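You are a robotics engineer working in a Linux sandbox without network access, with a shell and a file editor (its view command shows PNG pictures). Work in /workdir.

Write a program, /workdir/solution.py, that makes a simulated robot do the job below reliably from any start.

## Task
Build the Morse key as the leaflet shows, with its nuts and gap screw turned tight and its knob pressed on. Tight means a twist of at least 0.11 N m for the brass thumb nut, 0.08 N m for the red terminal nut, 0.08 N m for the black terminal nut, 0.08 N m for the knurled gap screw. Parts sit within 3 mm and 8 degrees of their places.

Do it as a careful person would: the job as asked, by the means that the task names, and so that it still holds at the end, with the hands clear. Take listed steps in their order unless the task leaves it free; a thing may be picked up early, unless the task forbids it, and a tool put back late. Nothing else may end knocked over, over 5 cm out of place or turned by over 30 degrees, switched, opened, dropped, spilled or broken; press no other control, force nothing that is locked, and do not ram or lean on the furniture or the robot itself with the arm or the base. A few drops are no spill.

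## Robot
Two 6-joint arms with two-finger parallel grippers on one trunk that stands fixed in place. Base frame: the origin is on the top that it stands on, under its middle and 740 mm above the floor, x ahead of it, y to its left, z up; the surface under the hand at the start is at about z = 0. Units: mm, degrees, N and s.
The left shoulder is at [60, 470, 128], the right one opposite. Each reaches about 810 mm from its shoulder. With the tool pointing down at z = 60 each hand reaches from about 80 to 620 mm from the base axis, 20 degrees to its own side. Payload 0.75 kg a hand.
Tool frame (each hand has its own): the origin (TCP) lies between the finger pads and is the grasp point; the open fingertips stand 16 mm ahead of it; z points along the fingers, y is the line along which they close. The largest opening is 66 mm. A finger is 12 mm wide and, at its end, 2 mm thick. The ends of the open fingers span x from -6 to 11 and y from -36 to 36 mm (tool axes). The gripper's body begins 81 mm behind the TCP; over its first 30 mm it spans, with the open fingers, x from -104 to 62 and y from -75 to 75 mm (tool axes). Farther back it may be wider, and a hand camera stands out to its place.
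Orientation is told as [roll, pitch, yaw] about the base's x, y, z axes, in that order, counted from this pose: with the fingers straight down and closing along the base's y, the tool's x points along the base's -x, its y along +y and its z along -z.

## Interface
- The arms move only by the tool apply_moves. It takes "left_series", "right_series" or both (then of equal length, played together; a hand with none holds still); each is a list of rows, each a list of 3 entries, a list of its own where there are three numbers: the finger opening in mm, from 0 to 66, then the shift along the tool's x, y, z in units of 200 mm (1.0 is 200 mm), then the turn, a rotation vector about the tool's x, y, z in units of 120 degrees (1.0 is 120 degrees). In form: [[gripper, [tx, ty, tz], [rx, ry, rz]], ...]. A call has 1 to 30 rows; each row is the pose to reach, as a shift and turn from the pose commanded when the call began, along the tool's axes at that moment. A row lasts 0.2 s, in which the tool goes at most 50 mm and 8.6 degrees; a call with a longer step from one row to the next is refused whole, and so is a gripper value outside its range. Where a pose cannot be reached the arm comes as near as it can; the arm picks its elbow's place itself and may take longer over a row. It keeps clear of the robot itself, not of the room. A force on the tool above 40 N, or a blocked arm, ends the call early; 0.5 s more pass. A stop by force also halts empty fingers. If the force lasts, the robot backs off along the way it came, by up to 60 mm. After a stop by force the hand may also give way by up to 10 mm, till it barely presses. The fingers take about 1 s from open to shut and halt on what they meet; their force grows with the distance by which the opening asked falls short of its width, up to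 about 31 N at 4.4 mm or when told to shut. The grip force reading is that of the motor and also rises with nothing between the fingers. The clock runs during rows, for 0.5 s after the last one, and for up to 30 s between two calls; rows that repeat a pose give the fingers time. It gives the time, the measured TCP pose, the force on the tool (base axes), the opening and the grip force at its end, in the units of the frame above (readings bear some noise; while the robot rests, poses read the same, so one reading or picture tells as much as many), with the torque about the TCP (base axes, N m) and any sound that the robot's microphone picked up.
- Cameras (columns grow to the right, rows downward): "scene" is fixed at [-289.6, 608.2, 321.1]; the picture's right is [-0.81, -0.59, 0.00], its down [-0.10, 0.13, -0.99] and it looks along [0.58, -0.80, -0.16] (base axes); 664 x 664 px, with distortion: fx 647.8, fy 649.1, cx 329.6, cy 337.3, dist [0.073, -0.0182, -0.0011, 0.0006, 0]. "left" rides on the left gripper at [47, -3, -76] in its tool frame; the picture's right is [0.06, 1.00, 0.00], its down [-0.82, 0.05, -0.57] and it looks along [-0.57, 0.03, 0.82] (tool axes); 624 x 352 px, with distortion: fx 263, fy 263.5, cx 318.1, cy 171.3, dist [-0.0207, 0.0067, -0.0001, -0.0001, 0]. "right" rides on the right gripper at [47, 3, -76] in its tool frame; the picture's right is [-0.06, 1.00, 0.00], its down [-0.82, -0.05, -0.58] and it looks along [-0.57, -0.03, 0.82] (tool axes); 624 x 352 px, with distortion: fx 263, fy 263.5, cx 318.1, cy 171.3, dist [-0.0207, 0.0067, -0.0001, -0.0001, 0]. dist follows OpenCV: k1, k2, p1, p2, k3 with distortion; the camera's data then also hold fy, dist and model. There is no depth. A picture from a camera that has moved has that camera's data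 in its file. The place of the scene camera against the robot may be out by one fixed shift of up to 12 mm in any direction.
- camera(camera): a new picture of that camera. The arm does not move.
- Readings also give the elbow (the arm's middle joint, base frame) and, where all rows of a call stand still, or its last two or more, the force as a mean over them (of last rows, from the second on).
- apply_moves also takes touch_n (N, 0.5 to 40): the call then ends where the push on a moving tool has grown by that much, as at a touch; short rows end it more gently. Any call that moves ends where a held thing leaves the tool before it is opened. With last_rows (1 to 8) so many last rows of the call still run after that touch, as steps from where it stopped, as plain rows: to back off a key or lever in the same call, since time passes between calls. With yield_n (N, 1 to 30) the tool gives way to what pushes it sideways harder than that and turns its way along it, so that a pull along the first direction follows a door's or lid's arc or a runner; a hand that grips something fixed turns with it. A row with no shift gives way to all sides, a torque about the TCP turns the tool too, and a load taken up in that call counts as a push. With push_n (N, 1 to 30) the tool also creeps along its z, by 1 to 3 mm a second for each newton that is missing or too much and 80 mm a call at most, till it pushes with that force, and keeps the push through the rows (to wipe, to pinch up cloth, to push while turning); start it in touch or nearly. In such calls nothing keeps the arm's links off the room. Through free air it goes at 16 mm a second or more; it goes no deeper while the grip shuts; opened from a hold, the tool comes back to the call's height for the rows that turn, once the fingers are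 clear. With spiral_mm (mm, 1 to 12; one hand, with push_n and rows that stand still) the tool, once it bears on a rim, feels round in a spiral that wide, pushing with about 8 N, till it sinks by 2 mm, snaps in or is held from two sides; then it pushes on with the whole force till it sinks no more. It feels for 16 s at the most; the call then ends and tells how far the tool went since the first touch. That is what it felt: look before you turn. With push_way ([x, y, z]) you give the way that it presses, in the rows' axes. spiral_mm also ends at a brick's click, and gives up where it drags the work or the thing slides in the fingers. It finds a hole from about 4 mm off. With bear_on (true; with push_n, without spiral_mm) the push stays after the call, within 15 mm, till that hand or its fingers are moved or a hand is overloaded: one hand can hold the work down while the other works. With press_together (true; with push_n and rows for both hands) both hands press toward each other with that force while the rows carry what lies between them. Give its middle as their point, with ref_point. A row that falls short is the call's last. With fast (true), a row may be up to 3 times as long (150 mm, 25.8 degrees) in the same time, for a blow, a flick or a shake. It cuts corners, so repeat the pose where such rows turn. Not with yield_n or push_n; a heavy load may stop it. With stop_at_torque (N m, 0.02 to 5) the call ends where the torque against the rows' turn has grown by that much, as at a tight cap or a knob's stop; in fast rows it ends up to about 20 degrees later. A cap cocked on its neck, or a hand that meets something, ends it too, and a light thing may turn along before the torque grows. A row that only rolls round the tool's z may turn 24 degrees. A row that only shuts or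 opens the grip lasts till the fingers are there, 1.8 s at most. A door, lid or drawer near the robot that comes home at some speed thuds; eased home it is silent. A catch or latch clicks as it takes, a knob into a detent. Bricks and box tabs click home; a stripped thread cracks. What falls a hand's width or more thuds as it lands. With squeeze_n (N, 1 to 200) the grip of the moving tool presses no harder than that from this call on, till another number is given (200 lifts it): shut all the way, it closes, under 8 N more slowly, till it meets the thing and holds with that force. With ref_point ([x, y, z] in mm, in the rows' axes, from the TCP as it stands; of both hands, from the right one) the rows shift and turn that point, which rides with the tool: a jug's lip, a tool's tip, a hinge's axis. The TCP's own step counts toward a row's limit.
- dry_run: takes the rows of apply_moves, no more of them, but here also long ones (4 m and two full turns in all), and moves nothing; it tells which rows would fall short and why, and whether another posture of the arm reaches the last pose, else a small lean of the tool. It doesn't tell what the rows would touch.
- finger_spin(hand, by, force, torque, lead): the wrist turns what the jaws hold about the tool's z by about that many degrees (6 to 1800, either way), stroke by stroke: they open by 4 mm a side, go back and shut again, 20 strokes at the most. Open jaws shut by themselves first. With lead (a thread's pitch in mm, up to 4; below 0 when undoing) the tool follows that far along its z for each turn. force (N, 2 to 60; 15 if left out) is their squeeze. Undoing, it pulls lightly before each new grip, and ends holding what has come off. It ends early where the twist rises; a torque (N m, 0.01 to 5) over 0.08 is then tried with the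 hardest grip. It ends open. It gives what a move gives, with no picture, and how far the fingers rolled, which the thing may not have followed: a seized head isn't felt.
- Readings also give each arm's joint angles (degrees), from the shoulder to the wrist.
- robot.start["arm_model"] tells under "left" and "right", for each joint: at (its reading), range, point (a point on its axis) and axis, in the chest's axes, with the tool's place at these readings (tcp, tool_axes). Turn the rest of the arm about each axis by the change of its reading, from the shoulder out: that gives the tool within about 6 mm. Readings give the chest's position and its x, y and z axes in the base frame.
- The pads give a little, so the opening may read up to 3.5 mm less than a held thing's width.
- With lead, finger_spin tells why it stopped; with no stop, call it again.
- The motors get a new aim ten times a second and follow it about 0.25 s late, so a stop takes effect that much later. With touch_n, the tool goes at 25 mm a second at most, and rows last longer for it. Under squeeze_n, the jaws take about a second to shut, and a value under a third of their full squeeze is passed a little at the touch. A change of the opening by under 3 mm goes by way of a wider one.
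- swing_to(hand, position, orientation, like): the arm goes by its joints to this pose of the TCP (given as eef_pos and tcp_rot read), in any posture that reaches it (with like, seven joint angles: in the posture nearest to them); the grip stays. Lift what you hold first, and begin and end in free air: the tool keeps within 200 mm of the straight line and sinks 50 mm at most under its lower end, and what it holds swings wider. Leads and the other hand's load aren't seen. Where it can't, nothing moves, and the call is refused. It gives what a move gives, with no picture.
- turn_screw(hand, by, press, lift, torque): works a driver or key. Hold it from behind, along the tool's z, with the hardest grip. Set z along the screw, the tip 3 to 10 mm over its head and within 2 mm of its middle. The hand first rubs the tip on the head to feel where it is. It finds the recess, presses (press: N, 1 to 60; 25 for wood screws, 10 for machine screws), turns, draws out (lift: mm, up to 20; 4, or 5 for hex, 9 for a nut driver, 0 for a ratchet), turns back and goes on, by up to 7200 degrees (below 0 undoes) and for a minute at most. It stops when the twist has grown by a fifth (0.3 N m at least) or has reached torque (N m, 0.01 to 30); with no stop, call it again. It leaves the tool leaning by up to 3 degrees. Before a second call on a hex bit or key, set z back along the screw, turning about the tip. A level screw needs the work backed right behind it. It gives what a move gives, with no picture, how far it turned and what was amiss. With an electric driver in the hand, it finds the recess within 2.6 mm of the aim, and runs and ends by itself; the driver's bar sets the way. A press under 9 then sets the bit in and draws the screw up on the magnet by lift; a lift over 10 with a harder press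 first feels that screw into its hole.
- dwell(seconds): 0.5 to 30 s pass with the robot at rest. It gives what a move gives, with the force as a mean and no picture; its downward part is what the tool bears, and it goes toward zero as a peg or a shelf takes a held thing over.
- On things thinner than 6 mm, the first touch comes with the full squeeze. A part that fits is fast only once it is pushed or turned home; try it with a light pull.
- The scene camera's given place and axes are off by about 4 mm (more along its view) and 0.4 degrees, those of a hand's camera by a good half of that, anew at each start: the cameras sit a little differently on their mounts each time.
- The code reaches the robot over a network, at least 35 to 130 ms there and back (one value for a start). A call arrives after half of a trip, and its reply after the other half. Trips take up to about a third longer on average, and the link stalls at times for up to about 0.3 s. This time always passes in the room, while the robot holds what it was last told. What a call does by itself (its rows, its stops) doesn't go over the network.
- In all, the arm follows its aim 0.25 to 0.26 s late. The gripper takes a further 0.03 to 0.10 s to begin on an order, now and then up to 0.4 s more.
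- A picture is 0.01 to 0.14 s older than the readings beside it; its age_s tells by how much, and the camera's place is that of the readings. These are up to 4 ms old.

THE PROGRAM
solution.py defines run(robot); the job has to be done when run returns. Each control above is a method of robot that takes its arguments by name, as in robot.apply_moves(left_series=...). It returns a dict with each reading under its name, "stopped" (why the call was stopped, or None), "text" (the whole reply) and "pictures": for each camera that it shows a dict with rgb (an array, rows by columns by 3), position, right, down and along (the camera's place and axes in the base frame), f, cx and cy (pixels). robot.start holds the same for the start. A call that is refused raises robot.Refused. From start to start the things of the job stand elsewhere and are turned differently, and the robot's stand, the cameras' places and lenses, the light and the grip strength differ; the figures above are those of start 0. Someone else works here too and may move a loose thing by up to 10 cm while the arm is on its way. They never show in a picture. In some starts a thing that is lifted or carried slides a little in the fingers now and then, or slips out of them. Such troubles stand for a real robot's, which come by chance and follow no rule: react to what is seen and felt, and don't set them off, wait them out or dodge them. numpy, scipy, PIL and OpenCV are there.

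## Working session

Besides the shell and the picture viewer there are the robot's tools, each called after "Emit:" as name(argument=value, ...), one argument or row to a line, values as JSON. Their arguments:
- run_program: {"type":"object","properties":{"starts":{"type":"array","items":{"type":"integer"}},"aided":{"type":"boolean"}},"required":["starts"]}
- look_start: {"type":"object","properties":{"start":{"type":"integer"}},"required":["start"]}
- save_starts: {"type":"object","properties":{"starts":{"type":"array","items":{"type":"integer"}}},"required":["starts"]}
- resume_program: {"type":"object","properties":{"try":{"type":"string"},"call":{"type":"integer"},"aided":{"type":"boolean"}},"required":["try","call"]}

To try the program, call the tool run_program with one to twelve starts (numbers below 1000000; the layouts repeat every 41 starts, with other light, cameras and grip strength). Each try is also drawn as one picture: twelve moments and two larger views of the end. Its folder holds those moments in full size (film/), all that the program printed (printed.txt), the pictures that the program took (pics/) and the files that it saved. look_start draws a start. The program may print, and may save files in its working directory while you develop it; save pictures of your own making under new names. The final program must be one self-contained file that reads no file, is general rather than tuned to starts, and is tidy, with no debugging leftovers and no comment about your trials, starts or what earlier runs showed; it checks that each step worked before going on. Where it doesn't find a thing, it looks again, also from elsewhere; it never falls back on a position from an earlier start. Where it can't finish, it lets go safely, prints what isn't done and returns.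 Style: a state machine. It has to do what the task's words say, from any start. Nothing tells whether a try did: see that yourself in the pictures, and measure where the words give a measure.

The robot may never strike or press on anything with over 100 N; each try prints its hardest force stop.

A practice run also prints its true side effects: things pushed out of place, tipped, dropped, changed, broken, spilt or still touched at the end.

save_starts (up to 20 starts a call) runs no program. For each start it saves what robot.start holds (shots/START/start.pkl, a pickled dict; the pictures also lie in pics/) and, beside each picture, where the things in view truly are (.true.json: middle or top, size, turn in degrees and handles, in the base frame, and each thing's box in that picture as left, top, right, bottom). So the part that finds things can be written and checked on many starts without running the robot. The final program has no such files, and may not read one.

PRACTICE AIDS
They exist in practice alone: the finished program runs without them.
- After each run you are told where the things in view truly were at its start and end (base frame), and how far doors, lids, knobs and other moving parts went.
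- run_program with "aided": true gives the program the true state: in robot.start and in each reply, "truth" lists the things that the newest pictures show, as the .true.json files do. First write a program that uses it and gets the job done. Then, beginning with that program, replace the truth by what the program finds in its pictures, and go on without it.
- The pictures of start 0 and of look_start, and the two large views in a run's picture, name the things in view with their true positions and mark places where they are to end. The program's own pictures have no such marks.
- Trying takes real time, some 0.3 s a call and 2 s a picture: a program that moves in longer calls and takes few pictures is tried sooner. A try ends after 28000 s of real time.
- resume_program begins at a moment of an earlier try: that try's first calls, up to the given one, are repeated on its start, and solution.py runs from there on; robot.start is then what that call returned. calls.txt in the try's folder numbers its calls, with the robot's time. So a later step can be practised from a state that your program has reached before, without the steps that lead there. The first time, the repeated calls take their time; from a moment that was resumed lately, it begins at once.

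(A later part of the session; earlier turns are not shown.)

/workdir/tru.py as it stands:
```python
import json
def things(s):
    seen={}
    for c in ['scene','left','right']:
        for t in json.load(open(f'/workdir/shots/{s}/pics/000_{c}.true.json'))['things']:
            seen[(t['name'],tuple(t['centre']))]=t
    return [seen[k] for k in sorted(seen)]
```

```bash
cd /workdir; python3 - <<'E'
import pickle, cv2, numpy as np
for s in (0,16):
    d=pickle.load(open(f'shots/{s}/start.pkl','rb'))
    print(s,d['left_eef_pos'],d['right_eef_pos'],d['chest position'],d['chest axes'],d['pictures']['scene']['position'])
d=pickle.load(open('shots/0/start.pkl','rb'))
L=d['pictures']['left']['rgb'];R=d['pictures']['right']['rgb']
im=np.vstack([cv2.rotate(L,cv2.ROTATE_180),cv2.rotate(R,cv2.ROTATE_180)])
cv2.imwrite('pics/a.png',cv2.resize(im[...,::-1],None,fx=2,fy=2,interpolation=cv2.INTER_CUBIC))
for s in range(41):
    d=pickle.load(open(f'shots/{s}/start.pkl','rb'))
    print(s,d['left_eef_pos'],d['left_tcp_rot'],d['right_eef_pos'],d['chest position'],d['pictures']['scene']['position'],d['pictures']['left']['f'],d['pictures']['left']['rgb'].shape[:2])
E
```

```text
0 [348.2, 55.2, 227.5] [328.9, -257.6, 284.3] [-0.1, -0.2, 127.9] [[1.0, 0.0004, 0.0], [-0.0004, 1.0, 0.0], [0.0, 0.0, 1.0]] [-289.6  608.2  321.1]
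16 [396.6, 470.7, 305.5] [351.8, -366.9, 310.8] [-0.2, -0.0, 128.0] [[1.0, 0.0004, 0.0], [-0.0004, 1.0, 0.0], [0.0, 0.0, 1.0]] [106.3 911.3 412.8]
0 [348.2, 55.2, 227.5] [0.8, 0.6, -0.2] [328.9, -257.6, 284.3] [-0.1, -0.2, 127.9] [-289.6  608.2  321.1] 263.0 (352, 624)
1 [286.7, 26.0, 227.4] [0.9, 0.4, -0.3] [308.5, -282.4, 325.1] [-0.0, 0.1, 128.1] [106.8 701.6 377.4] 263.0 (352, 624)
2 [349.6, 48.2, 226.8] [0.9, 0.5, -0.2] [356.4, -332.6, 229.7] [0.1, 0.1, 128.0] [-244.7  513.5  426.2] 263.0 (352, 624)
3 [349.1, 50.3, 226.5] [0.9, 0.6, -0.2] [307.6, -172.8, 269.6] [-0.0, -0.1, 128.0] [200.9 706.7 417.5] 263.0 (352, 624)
4 [340.5, 91.1, 227.3] [0.8, 0.6, -0.3] [299.1, -188.5, 282.4] [0.0, -0.0, 127.9] [144.  668.7 356.4] 263.0 (352, 624)
5 [349.8, 48.4, 227.2] [0.8, 0.6, -0.2] [270.9, -227.6, 305.7] [0.1, 0.2, 128.0] [-251.6  467.4  441.6] 263.0 (352, 624)
6 [288.4, 2.3, 227.0] [0.9, 0.5, -0.2] [312.5, -327.3, 254.6] [-0.2, 0.0, 128.0] [146.3 677.8 354.9] 263.0 (352, 624)
7 [347.2, 58.2, 227.0] [0.8, 0.6, -0.3] [331.8, -254.1, 277.2] [0.2, -0.2, 128.2] [-316.1  545.   367.9] 263.0 (352, 624)
8 [344.5, 72.3, 227.2] [0.9, 0.6, -0.4] [297.1, -294.8, 328.6] [0.1, 0.1, 128.0] [-351.6  495.8  482.4] 263.0 (352, 624)
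9 [341.7, 87.5, 227.2] [0.8, 0.6, -0.3] [321.0, -146.0, 228.8] [0.1, -0.1, 128.0] [  40.5 1050.9  511.8] 263.0 (352, 624)
10 [351.2, 39.1, 227.2] [0.9, 0.5, -0.2] [379.3, -294.1, 261.4] [0.1, -0.0, 127.9] [-377.4  527.2  468.7] 263.0 (352, 624)
11 [288.0, 12.9, 227.3] [0.8, 0.4, -0.3] [311.8, -279.3, 341.0] [0.0, -0.1, 128.0] [-234.1  922.9  551.3] 263.0 (352, 624)
12 [341.6, 86.3, 227.7] [0.8, 0.5, -0.3] [307.1, -173.9, 265.2] [0.2, 0.2, 128.0] [145.7 756.6 369.3] 263.0 (352, 624)
13 [348.0, 57.3, 227.2] [0.9, 0.6, -0.3] [370.6, -251.5, 229.2] [-0.0, -0.1, 127.9] [162.2 729.6 328. ] 263.0 (352, 624)
14 [332.6, 117.4, 228.5] [0.7, 0.5, -0.2] [313.3, -163.0, 272.9] [-0.0, -0.0, 128.0] [-318.8  614.7  353.9] 263.0 (352, 624)
15 [348.4, 48.5, 227.2] [0.7, 0.6, -0.4] [334.3, -250.6, 262.8] [0.2, 0.0, 128.1] [-312.9  530.5  374.5] 263.0 (352, 624)
16 [396.6, 470.7, 305.5] [-0.1, 0.9, -0.1] [351.8, -366.9, 310.8] [-0.2, -0.0, 128.0] [106.3 911.3 412.8] 263.0 (352, 624)
17 [395.6, 469.3, 224.8] [0.1, 0.8, -0.1] [376.5, -374.0, 229.9] [-0.0, -0.1, 127.9] [105.4 873.4 490.5] 263.0 (352, 624)
18 [377.8, 644.7, 217.7] [-0.8, 1.5, 0.2] [270.9, -227.5, 305.9] [-0.1, 0.0, 128.1] [  52.3  341.4 1137.2] 263.0 (352, 624)
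19 [334.7, 110.6, 227.2] [0.8, 0.6, -0.2] [309.6, -169.8, 229.3] [0.0, -0.1, 128.1] [ 82.3 782.9 402. ] 263.0 (352, 624)
20 [287.4, 23.6, 227.1] [0.9, 0.5, -0.3] [296.9, -191.6, 279.9] [-0.0, 0.1, 127.8] [-421.7  941.3  520. ] 263.0 (352, 624)
21 [344.7, 71.9, 227.1] [0.7, 0.7, -0.3] [301.9, -182.7, 266.8] [0.2, -0.2, 128.0] [-256.   425.1  588.3] 263.0 (352, 624)
22 [287.9, 13.3, 227.3] [0.9, 0.4, -0.3] [380.3, -370.0, 255.0] [-0.1, 0.0, 128.0] [-294.8 1363.3  676.7] 263.0 (352, 624)
23 [283.7, 50.1, 262.2] [0.9, 0.5, -0.3] [375.1, -346.7, 277.5] [-0.0, 0.1, 128.0] [-177.1  523.6  321.5] 263.0 (352, 624)
24 [335.9, 106.0, 227.8] [0.8, 0.6, -0.3] [421.0, -307.3, 228.7] [0.1, 0.0, 128.2] [156.5 769.8 338.5] 263.0 (352, 624)
25 [345.3, 71.3, 227.6] [0.8, 0.5, -0.2] [308.4, -282.1, 303.8] [0.0, -0.0, 128.0] [178.2 685.7 478.9] 263.0 (352, 624)
26 [286.8, 25.4, 226.9] [0.8, 0.5, -0.3] [287.4, -206.4, 310.2] [-0.0, 0.1, 128.0] [  20.  1018.3  593.3] 263.0 (352, 624)
27 [346.9, 62.8, 227.2] [0.7, 0.6, -0.2] [349.8, -227.2, 228.9] [-0.0, -0.0, 128.0] [-36.7 -32.4 948.5] 263.0 (352, 624)
28 [337.5, 100.9, 227.8] [0.7, 0.6, -0.2] [296.3, -192.7, 304.1] [-0.1, 0.1, 128.0] [191.6 704.3 460.2] 263.0 (352, 624)
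29 [395.9, 470.6, 223.2] [-0.1, 0.7, 0.0] [431.3, -412.0, 228.4] [-0.1, -0.1, 128.1] [-116.  -434.1  875. ] 263.0 (352, 624)
30 [287.8, 6.7, 226.5] [1.0, 0.5, -0.3] [348.3, -377.9, 321.4] [0.1, 0.0, 128.2] [-218.8  496.8  361.3] 263.0 (352, 624)
31 [329.9, 122.2, 227.5] [0.7, 0.7, -0.3] [351.6, -225.0, 228.9] [0.2, -0.1, 128.0] [-260.5  486.4  511. ] 263.0 (352, 624)
32 [287.8, 19.2, 227.1] [0.9, 0.4, -0.2] [413.4, -326.3, 229.1] [-0.1, 0.0, 128.1] [176.1 693.8 375.6] 263.0 (352, 624)
33 [396.6, 469.5, 264.3] [0.1, 0.8, 0.1] [367.7, -457.5, 270.3] [-0.1, 0.1, 128.1] [-618.5  903.9  632.6] 263.0 (352, 624)
34 [339.1, 94.9, 227.7] [0.7, 0.6, -0.4] [316.1, -157.0, 279.3] [-0.0, -0.1, 128.1] [-27.3 166.6 975.2] 263.0 (352, 624)
35 [342.8, 80.7, 228.0] [0.7, 0.6, -0.3] [331.8, -253.1, 229.2] [0.1, -0.1, 128.0] [-419.2  545.8  974.3] 263.0 (352, 624)
36 [349.5, 45.6, 227.0] [0.9, 0.5, -0.3] [408.0, -434.9, 277.4] [0.1, -0.0, 128.0] [ -16.3 -442.3 1313.6] 263.0 (352, 624)
37 [319.0, 150.0, 228.5] [0.7, 0.6, -0.3] [304.0, -180.6, 288.5] [-0.1, 0.0, 127.9] [168.1 687.3 478. ] 263.0 (352, 624)
38 [396.1, 470.6, 260.4] [-0.1, 0.9, 0.0] [285.4, -345.7, 266.5] [0.1, 0.1, 128.0] [ -34.5 1228.   589.9] 263.0 (352, 624)
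39 [350.7, 35.4, 227.4] [0.8, 0.5, -0.3] [373.5, -296.0, 274.5] [0.1, 0.1, 128.0] [-195.3 -557.8  502. ] 263.0 (352, 624)
40 [349.4, 48.1, 226.8] [0.9, 0.6, -0.3] [337.2, -246.3, 265.8] [-0.1, 0.1, 128.0] [-271.9  537.5  356.2] 263.0 (352, 624)
```

View /workdir/pics/a.png

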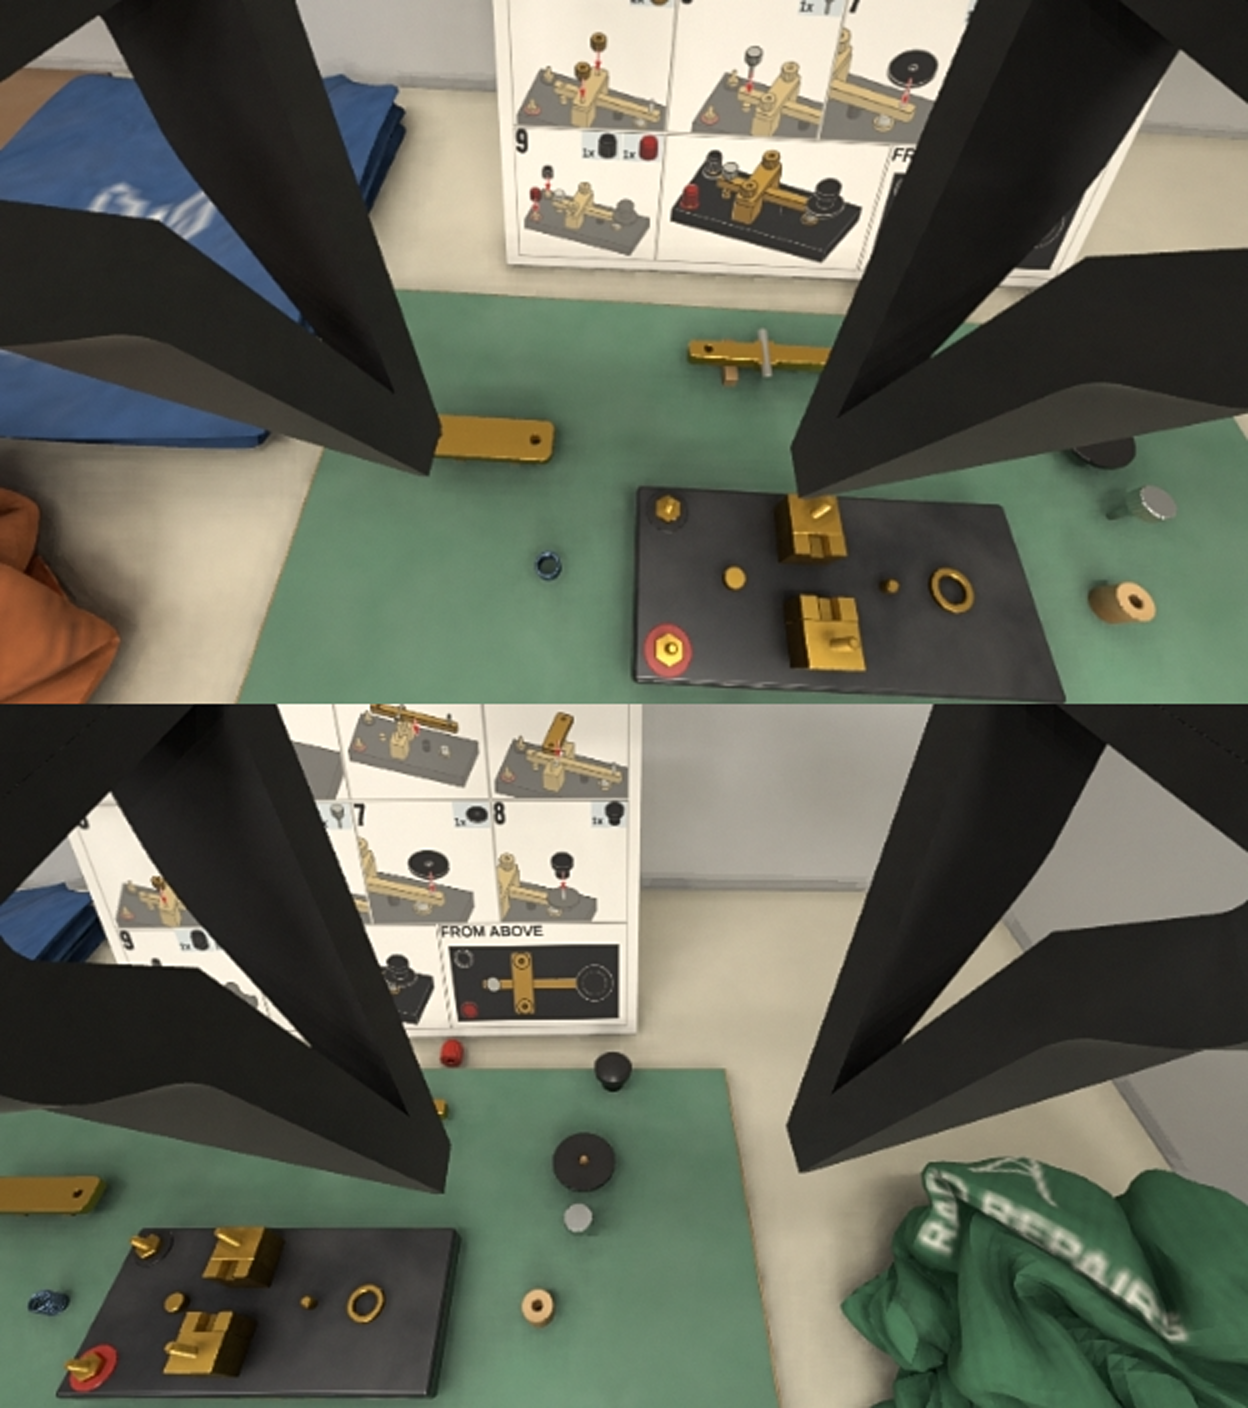

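```bash
cd /workdir; cat > solution.py <<'E'
import numpy as np, pickle, os, sys
from scipy.spatial.transform import Rotation as Rot
R0=np.diag([-1.,1,-1])
def rot(rpy): return Rot.from_euler('xyz',rpy,degrees=True).as_matrix()@R0
class A:
    def __init__(s,robot,side):
        s.r=robot;s.side=side;s.p=np.array(robot.start[side+'_eef_pos']);s.R=rot(robot.start[side+'_tcp_rot']);s.g=66
    def go(s,p,rpy,g=None,**k):
        p=np.array(p,float);R=rot(rpy)
        if g is not None:s.g=g
        d=s.R.T@(p-s.p);w=Rot.from_matrix(s.R.T@R).as_rotvec(degrees=True)
        n=int(max(np.linalg.norm(d)/30,np.linalg.norm(w)/7,1))+1
        rows=[[s.g,list(d*i/n/200),list(w*i/n/120)] for i in list(range(1,n+1))+[n,n]]
        r=s.r.apply_moves(**{s.side+'_series':rows},**k)
        s.p=p;s.R=R
        print(s.side,'cmd',p,rpy,'got',r[s.side+'_eef_pos'],r[s.side+'_tcp_rot'],r[s.side+'_ft_force'],r['stopped'],list(r['pictures']),r['time'])
        return r
def run(robot):
    print(os.getcwd(),sys.version,[x for x in dir(robot) if x[0]!='_'])
    L=A(robot,'left');R=A(robot,'right')
    r=L.go([300,200,250],[0,0,0])
    print(r['text']);print(r.keys())
    for y in (-160,-60,40):
        for z,pit in ((260,-30),(140,-30)):
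            R.go([500 if z>200 else 470,y,z],[0,pit,0]);c=robot.camera(camera='right')
    print(c.keys(),c['text'])
    R.go([350,-250,250],[0,0,0])
E
```

```text
(no output)
```

Emit:
run_program(
  starts=[0],
  aided=true,
)

```text
start 0: the program ran to its end; ended at 18 s after 14 calls; force stops 0; side effects: none; picture: runs/004_start0/film.png
truly, at the start (base frame, mm): contact stud middle [217.0, -4.0, 16.0], turned -116.0 degrees; coil spring middle [353.0, 84.0, 16.0], turned -118.0 degrees; key lever middle [484.0, -64.0, 32.0], turned -90.0 degrees; bearing bridge middle [419.0, 126.0, 22.0], turned -90.0 degrees; finger disc middle [444.0, -239.0, 21.0], turned -90.0 degrees; brass thumb nut middle [200.0, -172.0, 9.0], turned 78.0 degrees; brass thumb nut middle [128.0, -58.0, 7.0], turned 174.0 degrees; knurled gap screw middle [397.0, -237.0, 25.0], turned -43.0 degrees; key knob middle [518.0, -260.0, 23.0], turned -104.0 degrees; red terminal nut middle [549.0, -126.0, 9.0], turned -91.0 degrees; black terminal nut middle [267.0, -15.0, 18.0], turned -167.0 degrees; key base middle [349.0, -60.0, 43.0], turned -90.0 degrees; green work board middle [374.0, -64.0, 14.0], turned -90.0 degrees; green t-shirt middle [329.0, -518.0, 42.0]; morse key leaflet middle [664.0, -69.0, 133.0], turned -89.0 degrees; orange t-shirt middle [278.0, 398.0, 51.0]
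truly, at the end (base frame, mm): contact stud middle [217.0, -4.0, 16.0], turned -116.0 degrees; coil spring middle [353.0, 84.0, 16.0], turned -118.0 degrees; key lever middle [484.0, -64.0, 32.0], turned -90.0 degrees; bearing bridge middle [419.0, 126.0, 22.0], turned -90.0 degrees; finger disc middle [444.0, -239.0, 21.0], turned -90.0 degrees; brass thumb nut middle [200.0, -172.0, 9.0], turned 78.0 degrees; brass thumb nut middle [128.0, -58.0, 7.0], turned 174.0 degrees; knurled gap screw middle [397.0, -237.0, 25.0], turned -43.0 degrees; key knob middle [518.0, -260.0, 23.0], turned -104.0 degrees; red terminal nut middle [549.0, -126.0, 9.0], turned -91.0 degrees; black terminal nut middle [267.0, -15.0, 18.0], turned -167.0 degrees; green t-shirt middle [329.0, -518.0, 42.0]; orange t-shirt middle [278.0, 398.0, 51.0]; key base middle [349.0, -60.0, 43.0], turned -90.0 degrees; green work board middle [374.0, -64.0, 14.0], turned -90.0 degrees; folded blue t-shirt middle [582.0, 387.0, 29.0], turned -89.0 degrees
/workdir/runs/004_start0 3.13.15 (main, Aug  5 2026, 12:25:43) [GCC 15.3.0] ['Refused', 'start']
left cmd [300. 200. 250.] [0, 0, 0] got [301.3, 197.7, 246.0] [0.2, 0.2, -0.1] [6.3, -8.2, 4.3] None [] 2.2
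time: 2.2
left_eef_pos: [301.3, 197.7, 246.0]
left_tcp_rot: [0.2, 0.2, -0.1]
left_ft_force: [6.3, -8.2, 4.3]
left_mean force: [6.48, -7.81, 4.06]
left_wrist_torque: [0.27, 0.06, 0.04]
left_finger_gap: 65.9
left_grasp_force: 0.0
left_joint angles: [48.4, 1.2, 0.0, 85.2, 0.1, 93.9, 48.3]
left_elbow: [103.6, 417.5, 426.5]
right_eef_pos: [328.9, -257.7, 284.3]
right_tcp_rot: [-0.6, 0.7, 0.2]
right_ft_force: [1.1, -0.7, 1.1]
right_mean force: [0.49, -0.07, 0.91]
right_wrist_torque: [-0.06, 0.07, -0.01]
right_finger_gap: 66.1
right_grasp_force: 0.0
right_joint angles: [38.3, -1.7, 0.0, 81.3, 0.0, 101.4, 38.0]
right_elbow: [102.0, -438.2, 433.3]
left joints allow a turn about the tool's z of: [220.0, -120.0]
chest position: [-0.1, -0.2, 127.9]
chest axes: [[1.0, 0.0, 0.0], [0.0, 1.0, 0.0], [0.0, 0.0, 1.0]]
dict_keys(['stopped', 'text', 'time', 'left_eef_pos', 'left_tcp_rot', 'left_ft_force', 'left_mean force', 'left_wrist_torque', 'left_finger_gap', 'left_grasp_force', 'left_joint angles', 'left_elbow', 'right_eef_pos', 'right_tcp_rot', 'right_ft_force', 'right_mean force', 'right_wrist_torque', 'right_finger_gap', 'right_grasp_force', 'right_joint angles', 'right_elbow', "left joints allow a turn about the tool's z of", 'chest position', 'chest axes', 'truth', 'pictures'])
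right cmd [ 500. -160.  260.] [0, -30, 0] got [498.6, -163.0, 261.1] [-0.4, -29.1, 0.1] [-10.3, -8.6, -5.5] None [] 4.5
right cmd [ 470. -160.  140.] [0, -30, 0] got [469.7, -159.9, 132.7] [-0.4, -29.3, 0.2] [8.7, 9.1, 0.7] None [] 6.6
right cmd [500. -60. 260.] [0, -30, 0] got [498.0, -65.6, 252.2] [-0.1, -29.8, 0.1] [-4.0, -6.0, -1.3] None [] 8.5
right cmd [470. -60. 140.] [0, -30, 0] got [467.2, -65.8, 120.2] [-1.4, -29.1, 0.5] [11.6, 15.5, 1.0] None [] 10.6
right cmd [500.  40. 260.] [0, -30, 0] got [481.5, -16.3, 193.3] [-0.3, -30.1, -0.1] [-4.0, -6.3, -0.2] None [] 12.1
right cmd [470.  40. 140.] [0, -30, 0] got [451.2, -17.7, 59.4] [-1.6, -29.2, 0.7] [11.0, 17.3, -1.1] None [] 14.1
dict_keys(['stopped', 'text', 'taken', 'truth', 'pictures']) taken
right cmd [ 350. -250.  250.] [0, 0, 0] got [335.3, -305.2, 180.5] [0.1, -0.1, -0.2] [6.3, 4.1, -0.5] None [] 17.6
```

```bash
cd /workdir; ls runs/004_start0 runs/004_start0/pics; cat runs/004_start0/calls.txt | cut -c1-200; python3 - <<'E'
import cv2,glob,numpy as np
fs=sorted(glob.glob('runs/004_start0/pics/*right.png'))
ims=[cv2.rotate(cv2.imread(f),cv2.ROTATE_180) for f in fs[-6:]]
cv2.imwrite('pics/a.png',np.vstack([np.hstack(ims[i:i+2]) for i in (0,2,4)]))
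E
```

```text
runs/004_start0:
calls.txt
film
film.png
pics
printed.txt
solution.py

runs/004_start0/pics:
000_left.json
000_left.png
000_right.json
000_right.png
000_scene.json
000_scene.png
003_right.json
003_right.png
006_right.json
006_right.png
008_right.json
008_right.png
010_right.json
010_right.png
013_right.json
013_right.png
015_right.json
015_right.png
1 2.2 s apply_moves
2 4.5 s apply_moves
3 4.6 s camera
4 6.6 s apply_moves
5 6.7 s camera
6 8.5 s apply_moves
7 8.6 s camera
8 10.6 s apply_moves
9 10.6 s camera
10 12.1 s apply_moves
11 12.2 s camera
12 14.1 s apply_moves
13 14.2 s camera
14 17.6 s apply_moves
```

View /workdir/pics/a.png

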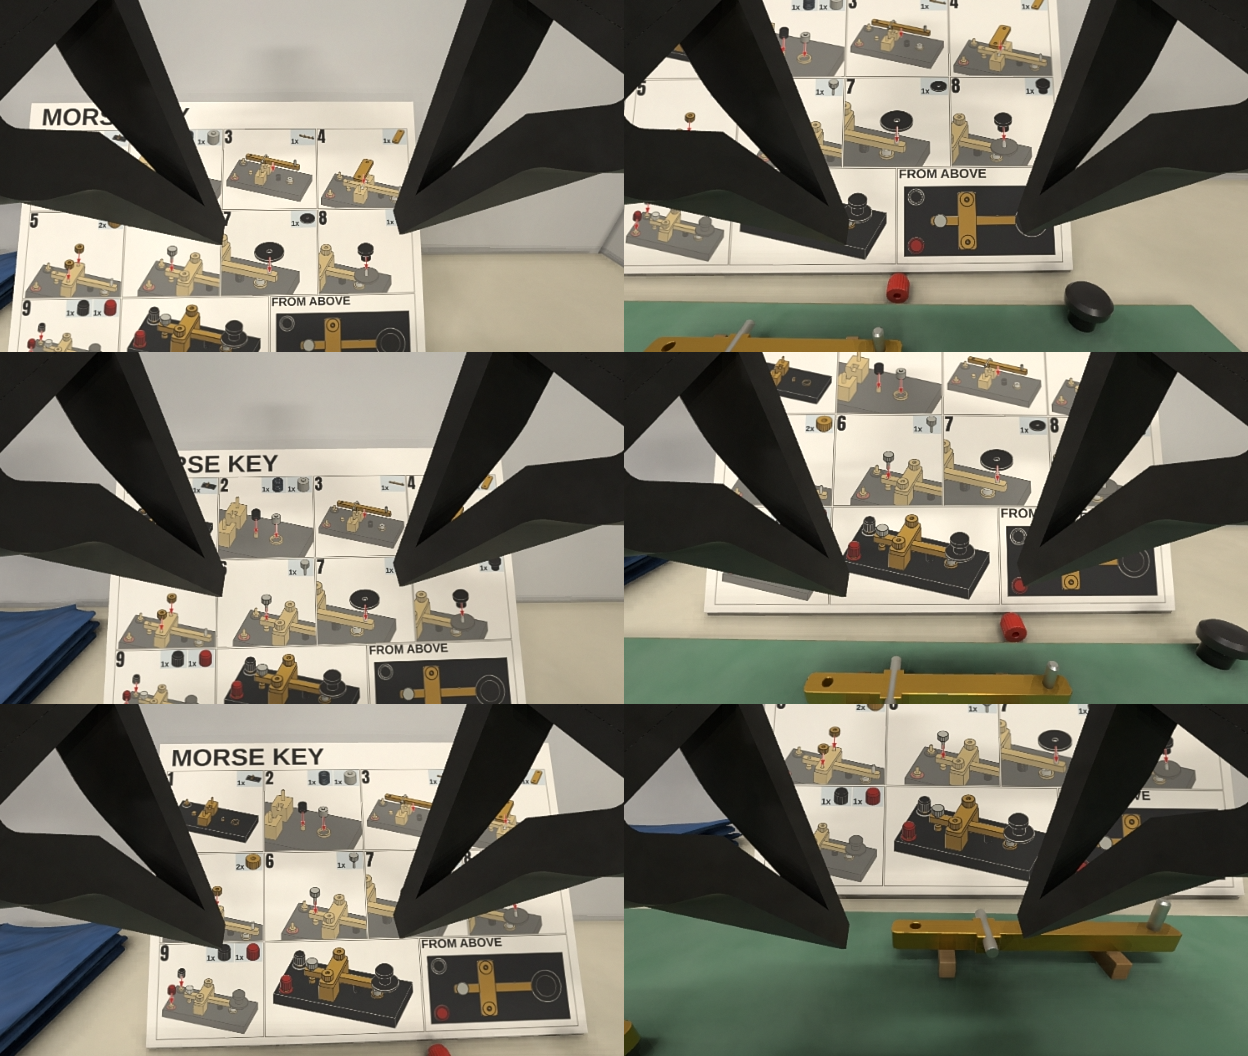

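```bash
cd /workdir; python3 - <<'E'
import cv2,glob,numpy as np
fs=sorted(glob.glob('runs/004_start0/pics/*right.png'))
ims=[cv2.rotate(cv2.imread(f),cv2.ROTATE_180) for f in fs[-6:]]
a=cv2.resize(ims[4][50:345,150:590],None,fx=3,fy=3,interpolation=cv2.INTER_CUBIC)
b=cv2.resize(ims[5][60:290,184:624],None,fx=3,fy=3,interpolation=cv2.INTER_CUBIC)
cv2.imwrite('pics/a.png',np.vstack([a,b]))
E
```

```text
(no output)
```

View /workdir/pics/a.png

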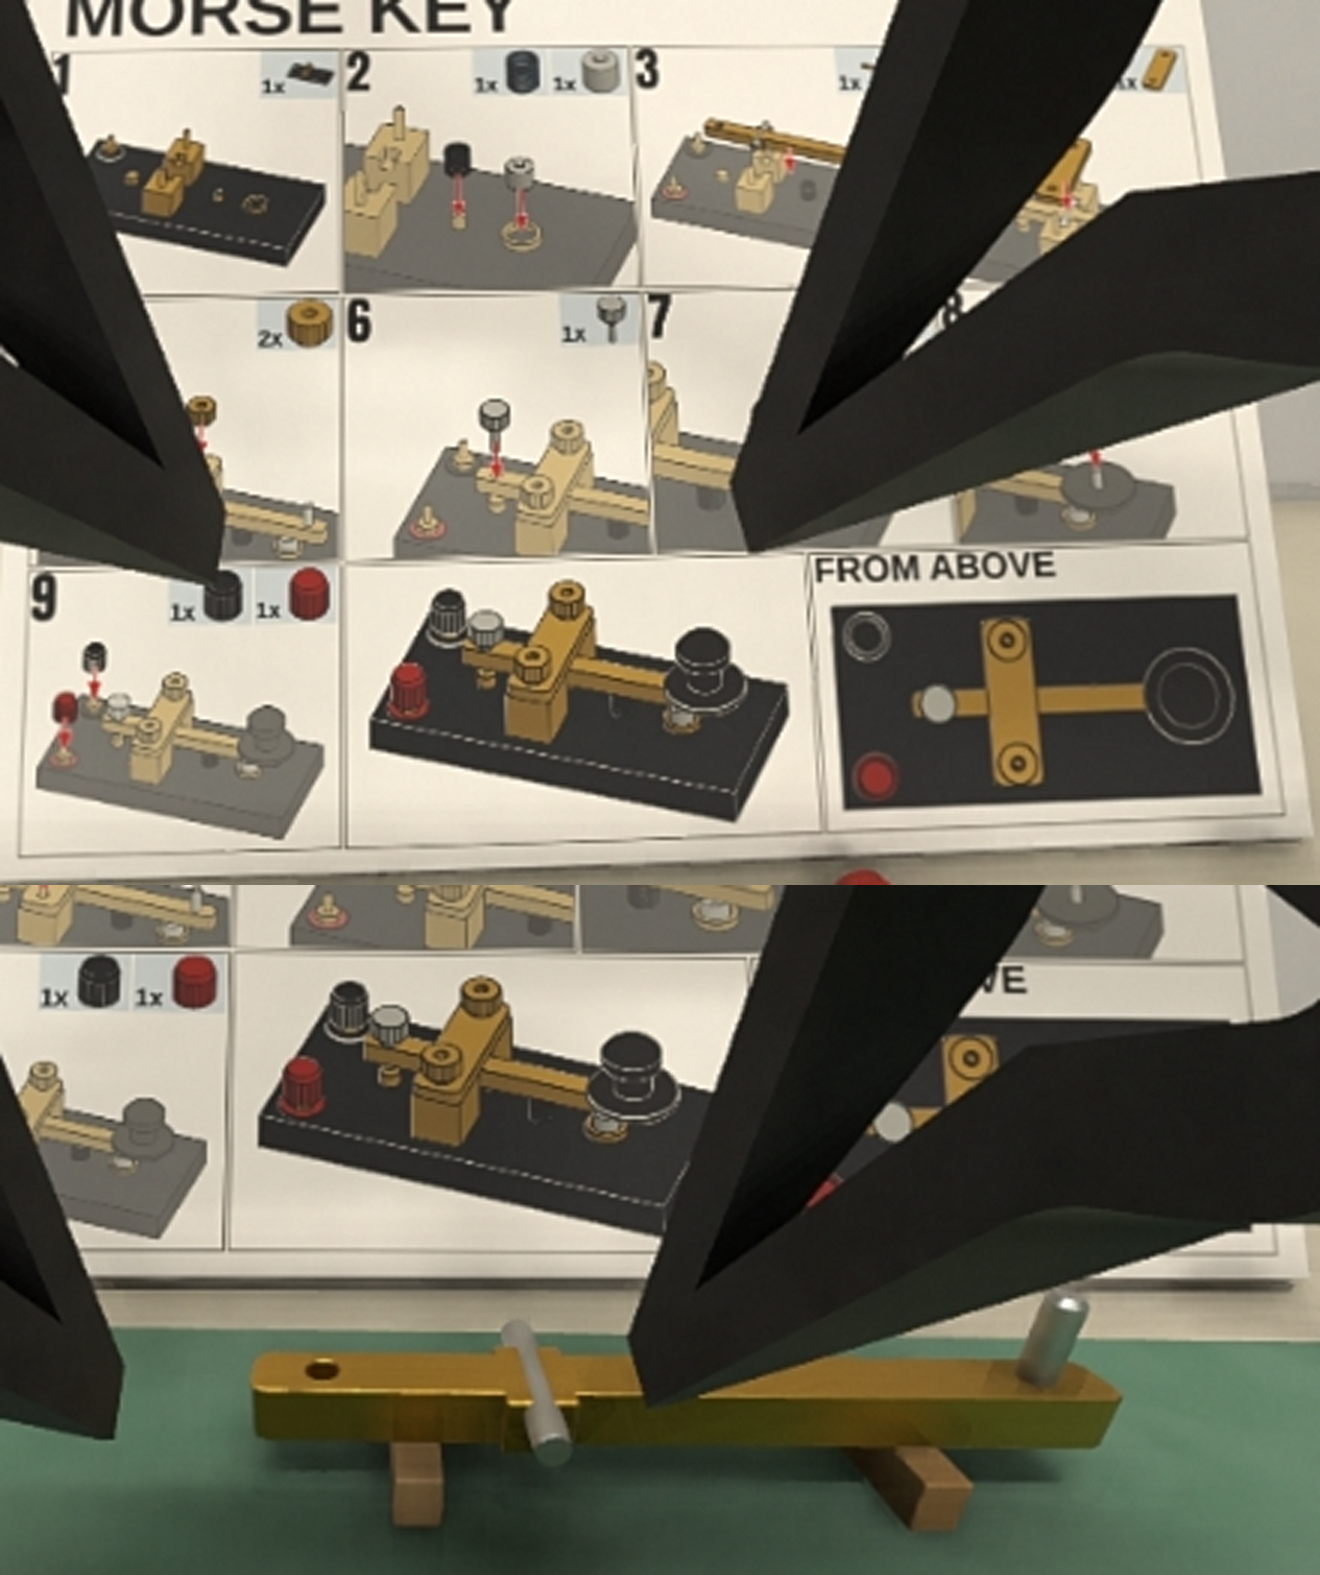

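View /workdir/runs/004_start0/film.png

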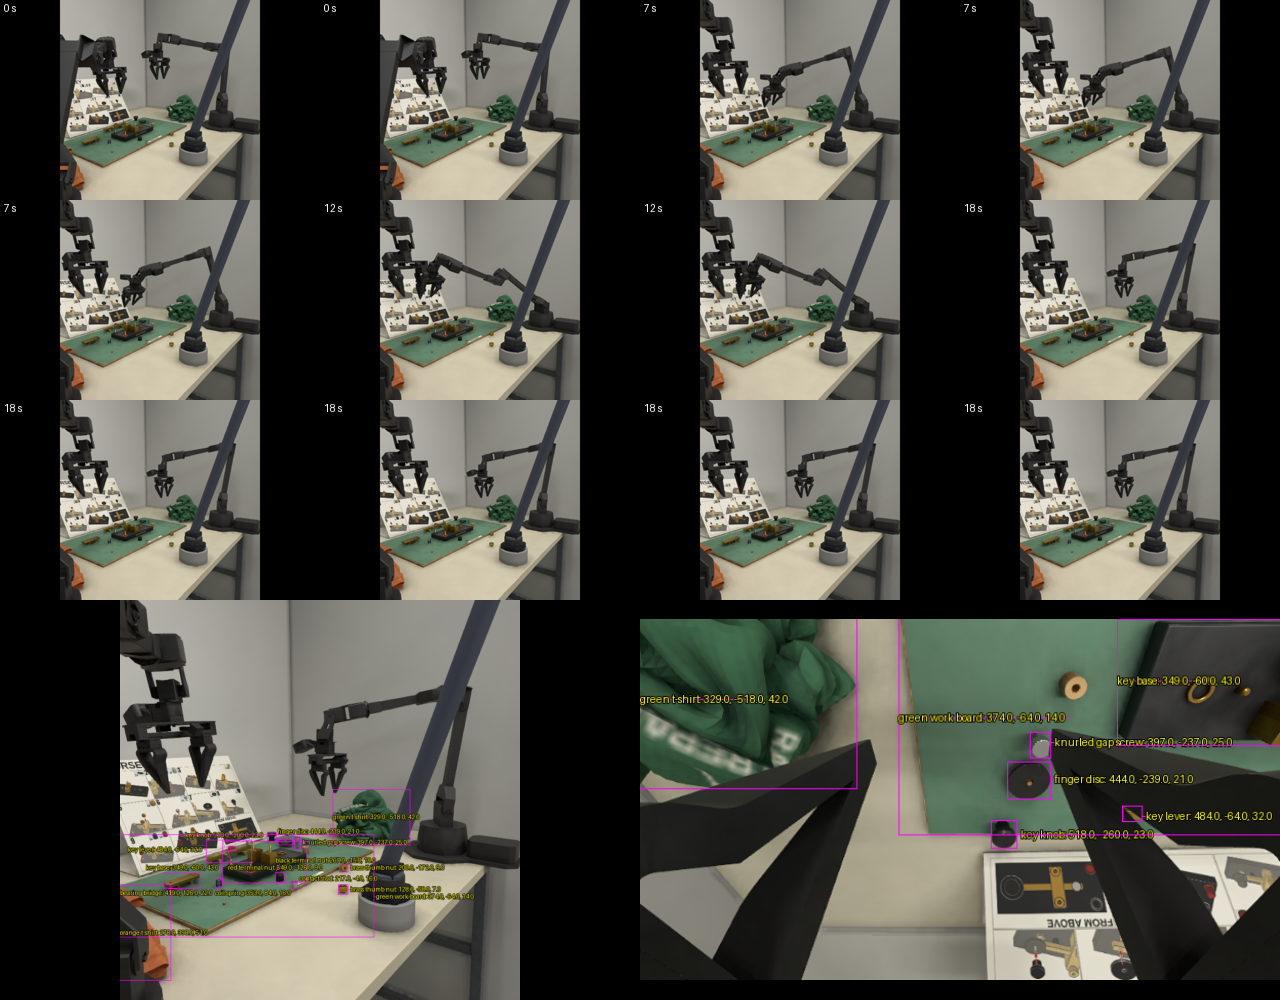

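```bash
cd /workdir
cat > dev.py <<'E'
import numpy as np, pickle, os, sys, time
from scipy.spatial.transform import Rotation as Rot
np.set_printoptions(precision=2,suppress=True,linewidth=160)
R0=np.diag([-1.,1,-1])
def rot(rpy): return Rot.from_euler('xyz',rpy,degrees=True).as_matrix()@R0
LOG=[]
def save(): pickle.dump(LOG,open('log.pkl','wb'))
class A:
    def __init__(s,robot,side):
        s.r=robot;s.side=side;s.p=np.array(robot.start[side+'_eef_pos']);s.R=rot(robot.start[side+'_tcp_rot']);s.g=66;s.last=robot.start
    def go(s,p,rpy,g=None,hold=2,n=None,quiet=False,**k):
        p=np.array(p,float);R=rot(rpy)
        if g is not None:s.g=g
        d=s.R.T@(p-s.p);w=Rot.from_matrix(s.R.T@R).as_rotvec(degrees=True)
        n=n or int(max(np.linalg.norm(d)/30,np.linalg.norm(w)/7,0))+1
        rows=[[s.g,list(d*i/n/200),list(w*i/n/120)] for i in list(range(1,n+1))+[n]*hold]
        r=s.r.apply_moves(**{s.side+'_series':rows},**k)
        s.p=p;s.R=R;s.last=r
        LOG.append(dict(kind='move',side=s.side,p=p,R=R,r=r))
        if not quiet: print(s.side[0],p,rpy,'err',r[s.side+'_eef_pos']-p,np.array(r[s.side+'_tcp_rot'])-rpy,r.get(s.side+'_mean force'),r['stopped'] or '')
        return r
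    def pic(s):
        c=s.r.camera(camera=s.side)
        LOG.append(dict(kind='pic',side=s.side,pic=c['pictures'][s.side],truth=c.get('truth'),r=s.last))
        return c
E
cat > solution.py <<'E'
import sys; sys.path.insert(0,'/workdir')
from dev import *
def run(robot):
    t=time.time()
    L=A(robot,'left');R=A(robot,'right')
    L.go([300,300,250],[0,0,0])
    p=np.array([349,-80,130.])
    R.go(p,[0,0,0])
    print(robot.dry_run(right_series=[[66,[0,0,0],[0,0,0]]]))
    print(robot.dry_run(right_series=[[66,[-2,2,0],[0,0,0]]]))
    for ax in range(3):
        for sg in [1]*6+[-1]*12+[1]*6:
            p[ax]+=sg*1.5
            R.go(p,[0,0,0],quiet=True)
    for i in range(3):
        r=robot.dwell(seconds=2);print(r['right_eef_pos'],r['right_mean force'])
    r=robot.swing_to(hand='right',position=[349,-80,150],orientation=[0,0,0]);print(r['text'])
    save();print(time.time()-t)
E
```

```text
(no output)
```

Emit:
run_program(
  starts=[0],
)

```text
start 0: the program ran to its end; ended at 98 s after 80 calls; force stops 0; side effects: none; picture: runs/005_start0/film.png
truly, at the start (base frame, mm): contact stud middle [217.0, -4.0, 16.0], turned -116.0 degrees; coil spring middle [353.0, 84.0, 16.0], turned -118.0 degrees; key lever middle [484.0, -64.0, 32.0], turned -90.0 degrees; bearing bridge middle [419.0, 126.0, 22.0], turned -90.0 degrees; finger disc middle [444.0, -239.0, 21.0], turned -90.0 degrees; brass thumb nut middle [200.0, -172.0, 9.0], turned 78.0 degrees; brass thumb nut middle [128.0, -58.0, 7.0], turned 174.0 degrees; knurled gap screw middle [397.0, -237.0, 25.0], turned -43.0 degrees; key knob middle [518.0, -260.0, 23.0], turned -104.0 degrees; red terminal nut middle [549.0, -126.0, 9.0], turned -91.0 degrees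; black terminal nut middle [267.0, -15.0, 18.0], turned -167.0 degrees; key base middle [349.0, -60.0, 43.0], turned -90.0 degrees; green work board middle [374.0, -64.0, 14.0], turned -90.0 degrees; green t-shirt middle [329.0, -518.0, 42.0]; morse key leaflet middle [664.0, -69.0, 133.0], turned -89.0 degrees; orange t-shirt middle [278.0, 398.0, 51.0]
truly, at the end (base frame, mm): contact stud middle [217.0, -4.0, 16.0], turned -116.0 degrees; coil spring middle [353.0, 84.0, 16.0], turned -118.0 degrees; key lever middle [484.0, -64.0, 32.0], turned -90.0 degrees; bearing bridge middle [419.0, 126.0, 22.0], turned -90.0 degrees; finger disc middle [444.0, -239.0, 21.0], turned -90.0 degrees; brass thumb nut middle [200.0, -172.0, 9.0], turned 78.0 degrees; brass thumb nut middle [128.0, -58.0, 7.0], turned 174.0 degrees; knurled gap screw middle [397.0, -237.0, 25.0], turned -43.0 degrees; key knob middle [518.0, -260.0, 23.0], turned -104.0 degrees; red terminal nut middle [549.0, -126.0, 9.0], turned -91.0 degrees; black terminal nut middle [267.0, -15.0, 18.0], turned -167.0 degrees; key base middle [349.0, -60.0, 43.0], turned -90.0 degrees; green work board middle [374.0, -64.0, 14.0], turned -90.0 degrees; orange t-shirt middle [278.0, 398.0, 51.0]; morse key leaflet middle [664.0, -69.0, 133.0], turned -89.0 degrees; folded blue t-shirt middle [582.0, 387.0, 29.0], turned -89.0 degrees
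l [300. 300. 250.] [0, 0, 0] err [ 3.5 -1.9 -2.4] [-0.2  0.2  0. ] [6.42, -4.85, 2.58] 
r [349. -80. 130.] [0, 0, 0] err [ 0.9 -3.8  1.1] [-0.4  0.1  0.1] [-7.35, -9.48, -2.04] 
{'stopped': None, 'text': 'every row is in reach', 'every row is in reach': '', 'pictures': {}}
{'stopped': None, 'text': 'right hand would fall short: row 1 (row 1: the arm is stretched; short by 482.0 mm and 0.0 degrees; no clear posture reaches the last pose from here)', 'right hand would fall short': 'row 1 (row 1: the arm is stretched; short by 482.0 mm and 0.0 degrees; no clear posture reaches the last pose from here)', 'pictures': {}}
[349.9, -81.5, 127.2] [-5.73, -7.16, -3.26]
[350.2, -81.3, 127.4] [-2.84, -3.7, -1.55]
[350.3, -81.2, 127.5] [-2.44, -3.03, -1.18]
time: 98.0
left_eef_pos: [301.0, 299.7, 248.8]
left_tcp_rot: [-0.4, 0.2, 0.1]
left_ft_force: [-0.2, -1.0, -0.2]
left_wrist_torque: [0.0, 0.03, 0.02]
left_finger_gap: 65.9
left_grasp_force: 0.0
left_joint angles: [34.9, -12.1, 0.0, 99.4, 0.5, 92.7, 35.0]
left_elbow: [56.9, 474.2, 432.0]
right_eef_pos: [348.2, -82.8, 138.8]
right_tcp_rot: [-1.0, 0.8, -0.1]
right_ft_force: [-5.0, -8.9, -3.7]
right_wrist_torque: [0.15, -0.2, 0.02]
right_finger_gap: 66.1
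right_grasp_force: 0.1
right_joint angles: [53.3, 26.9, 0.0, 68.8, 0.1, 85.6, 53.4]
right_elbow: [174.8, -318.9, 369.4]
chest position: [-0.1, -0.2, 127.9]
chest axes: [[1.0, 0.0, 0.0], [0.0, 1.0, 0.0], [0.0, 0.0, 1.0]]
111.72906517982483
```

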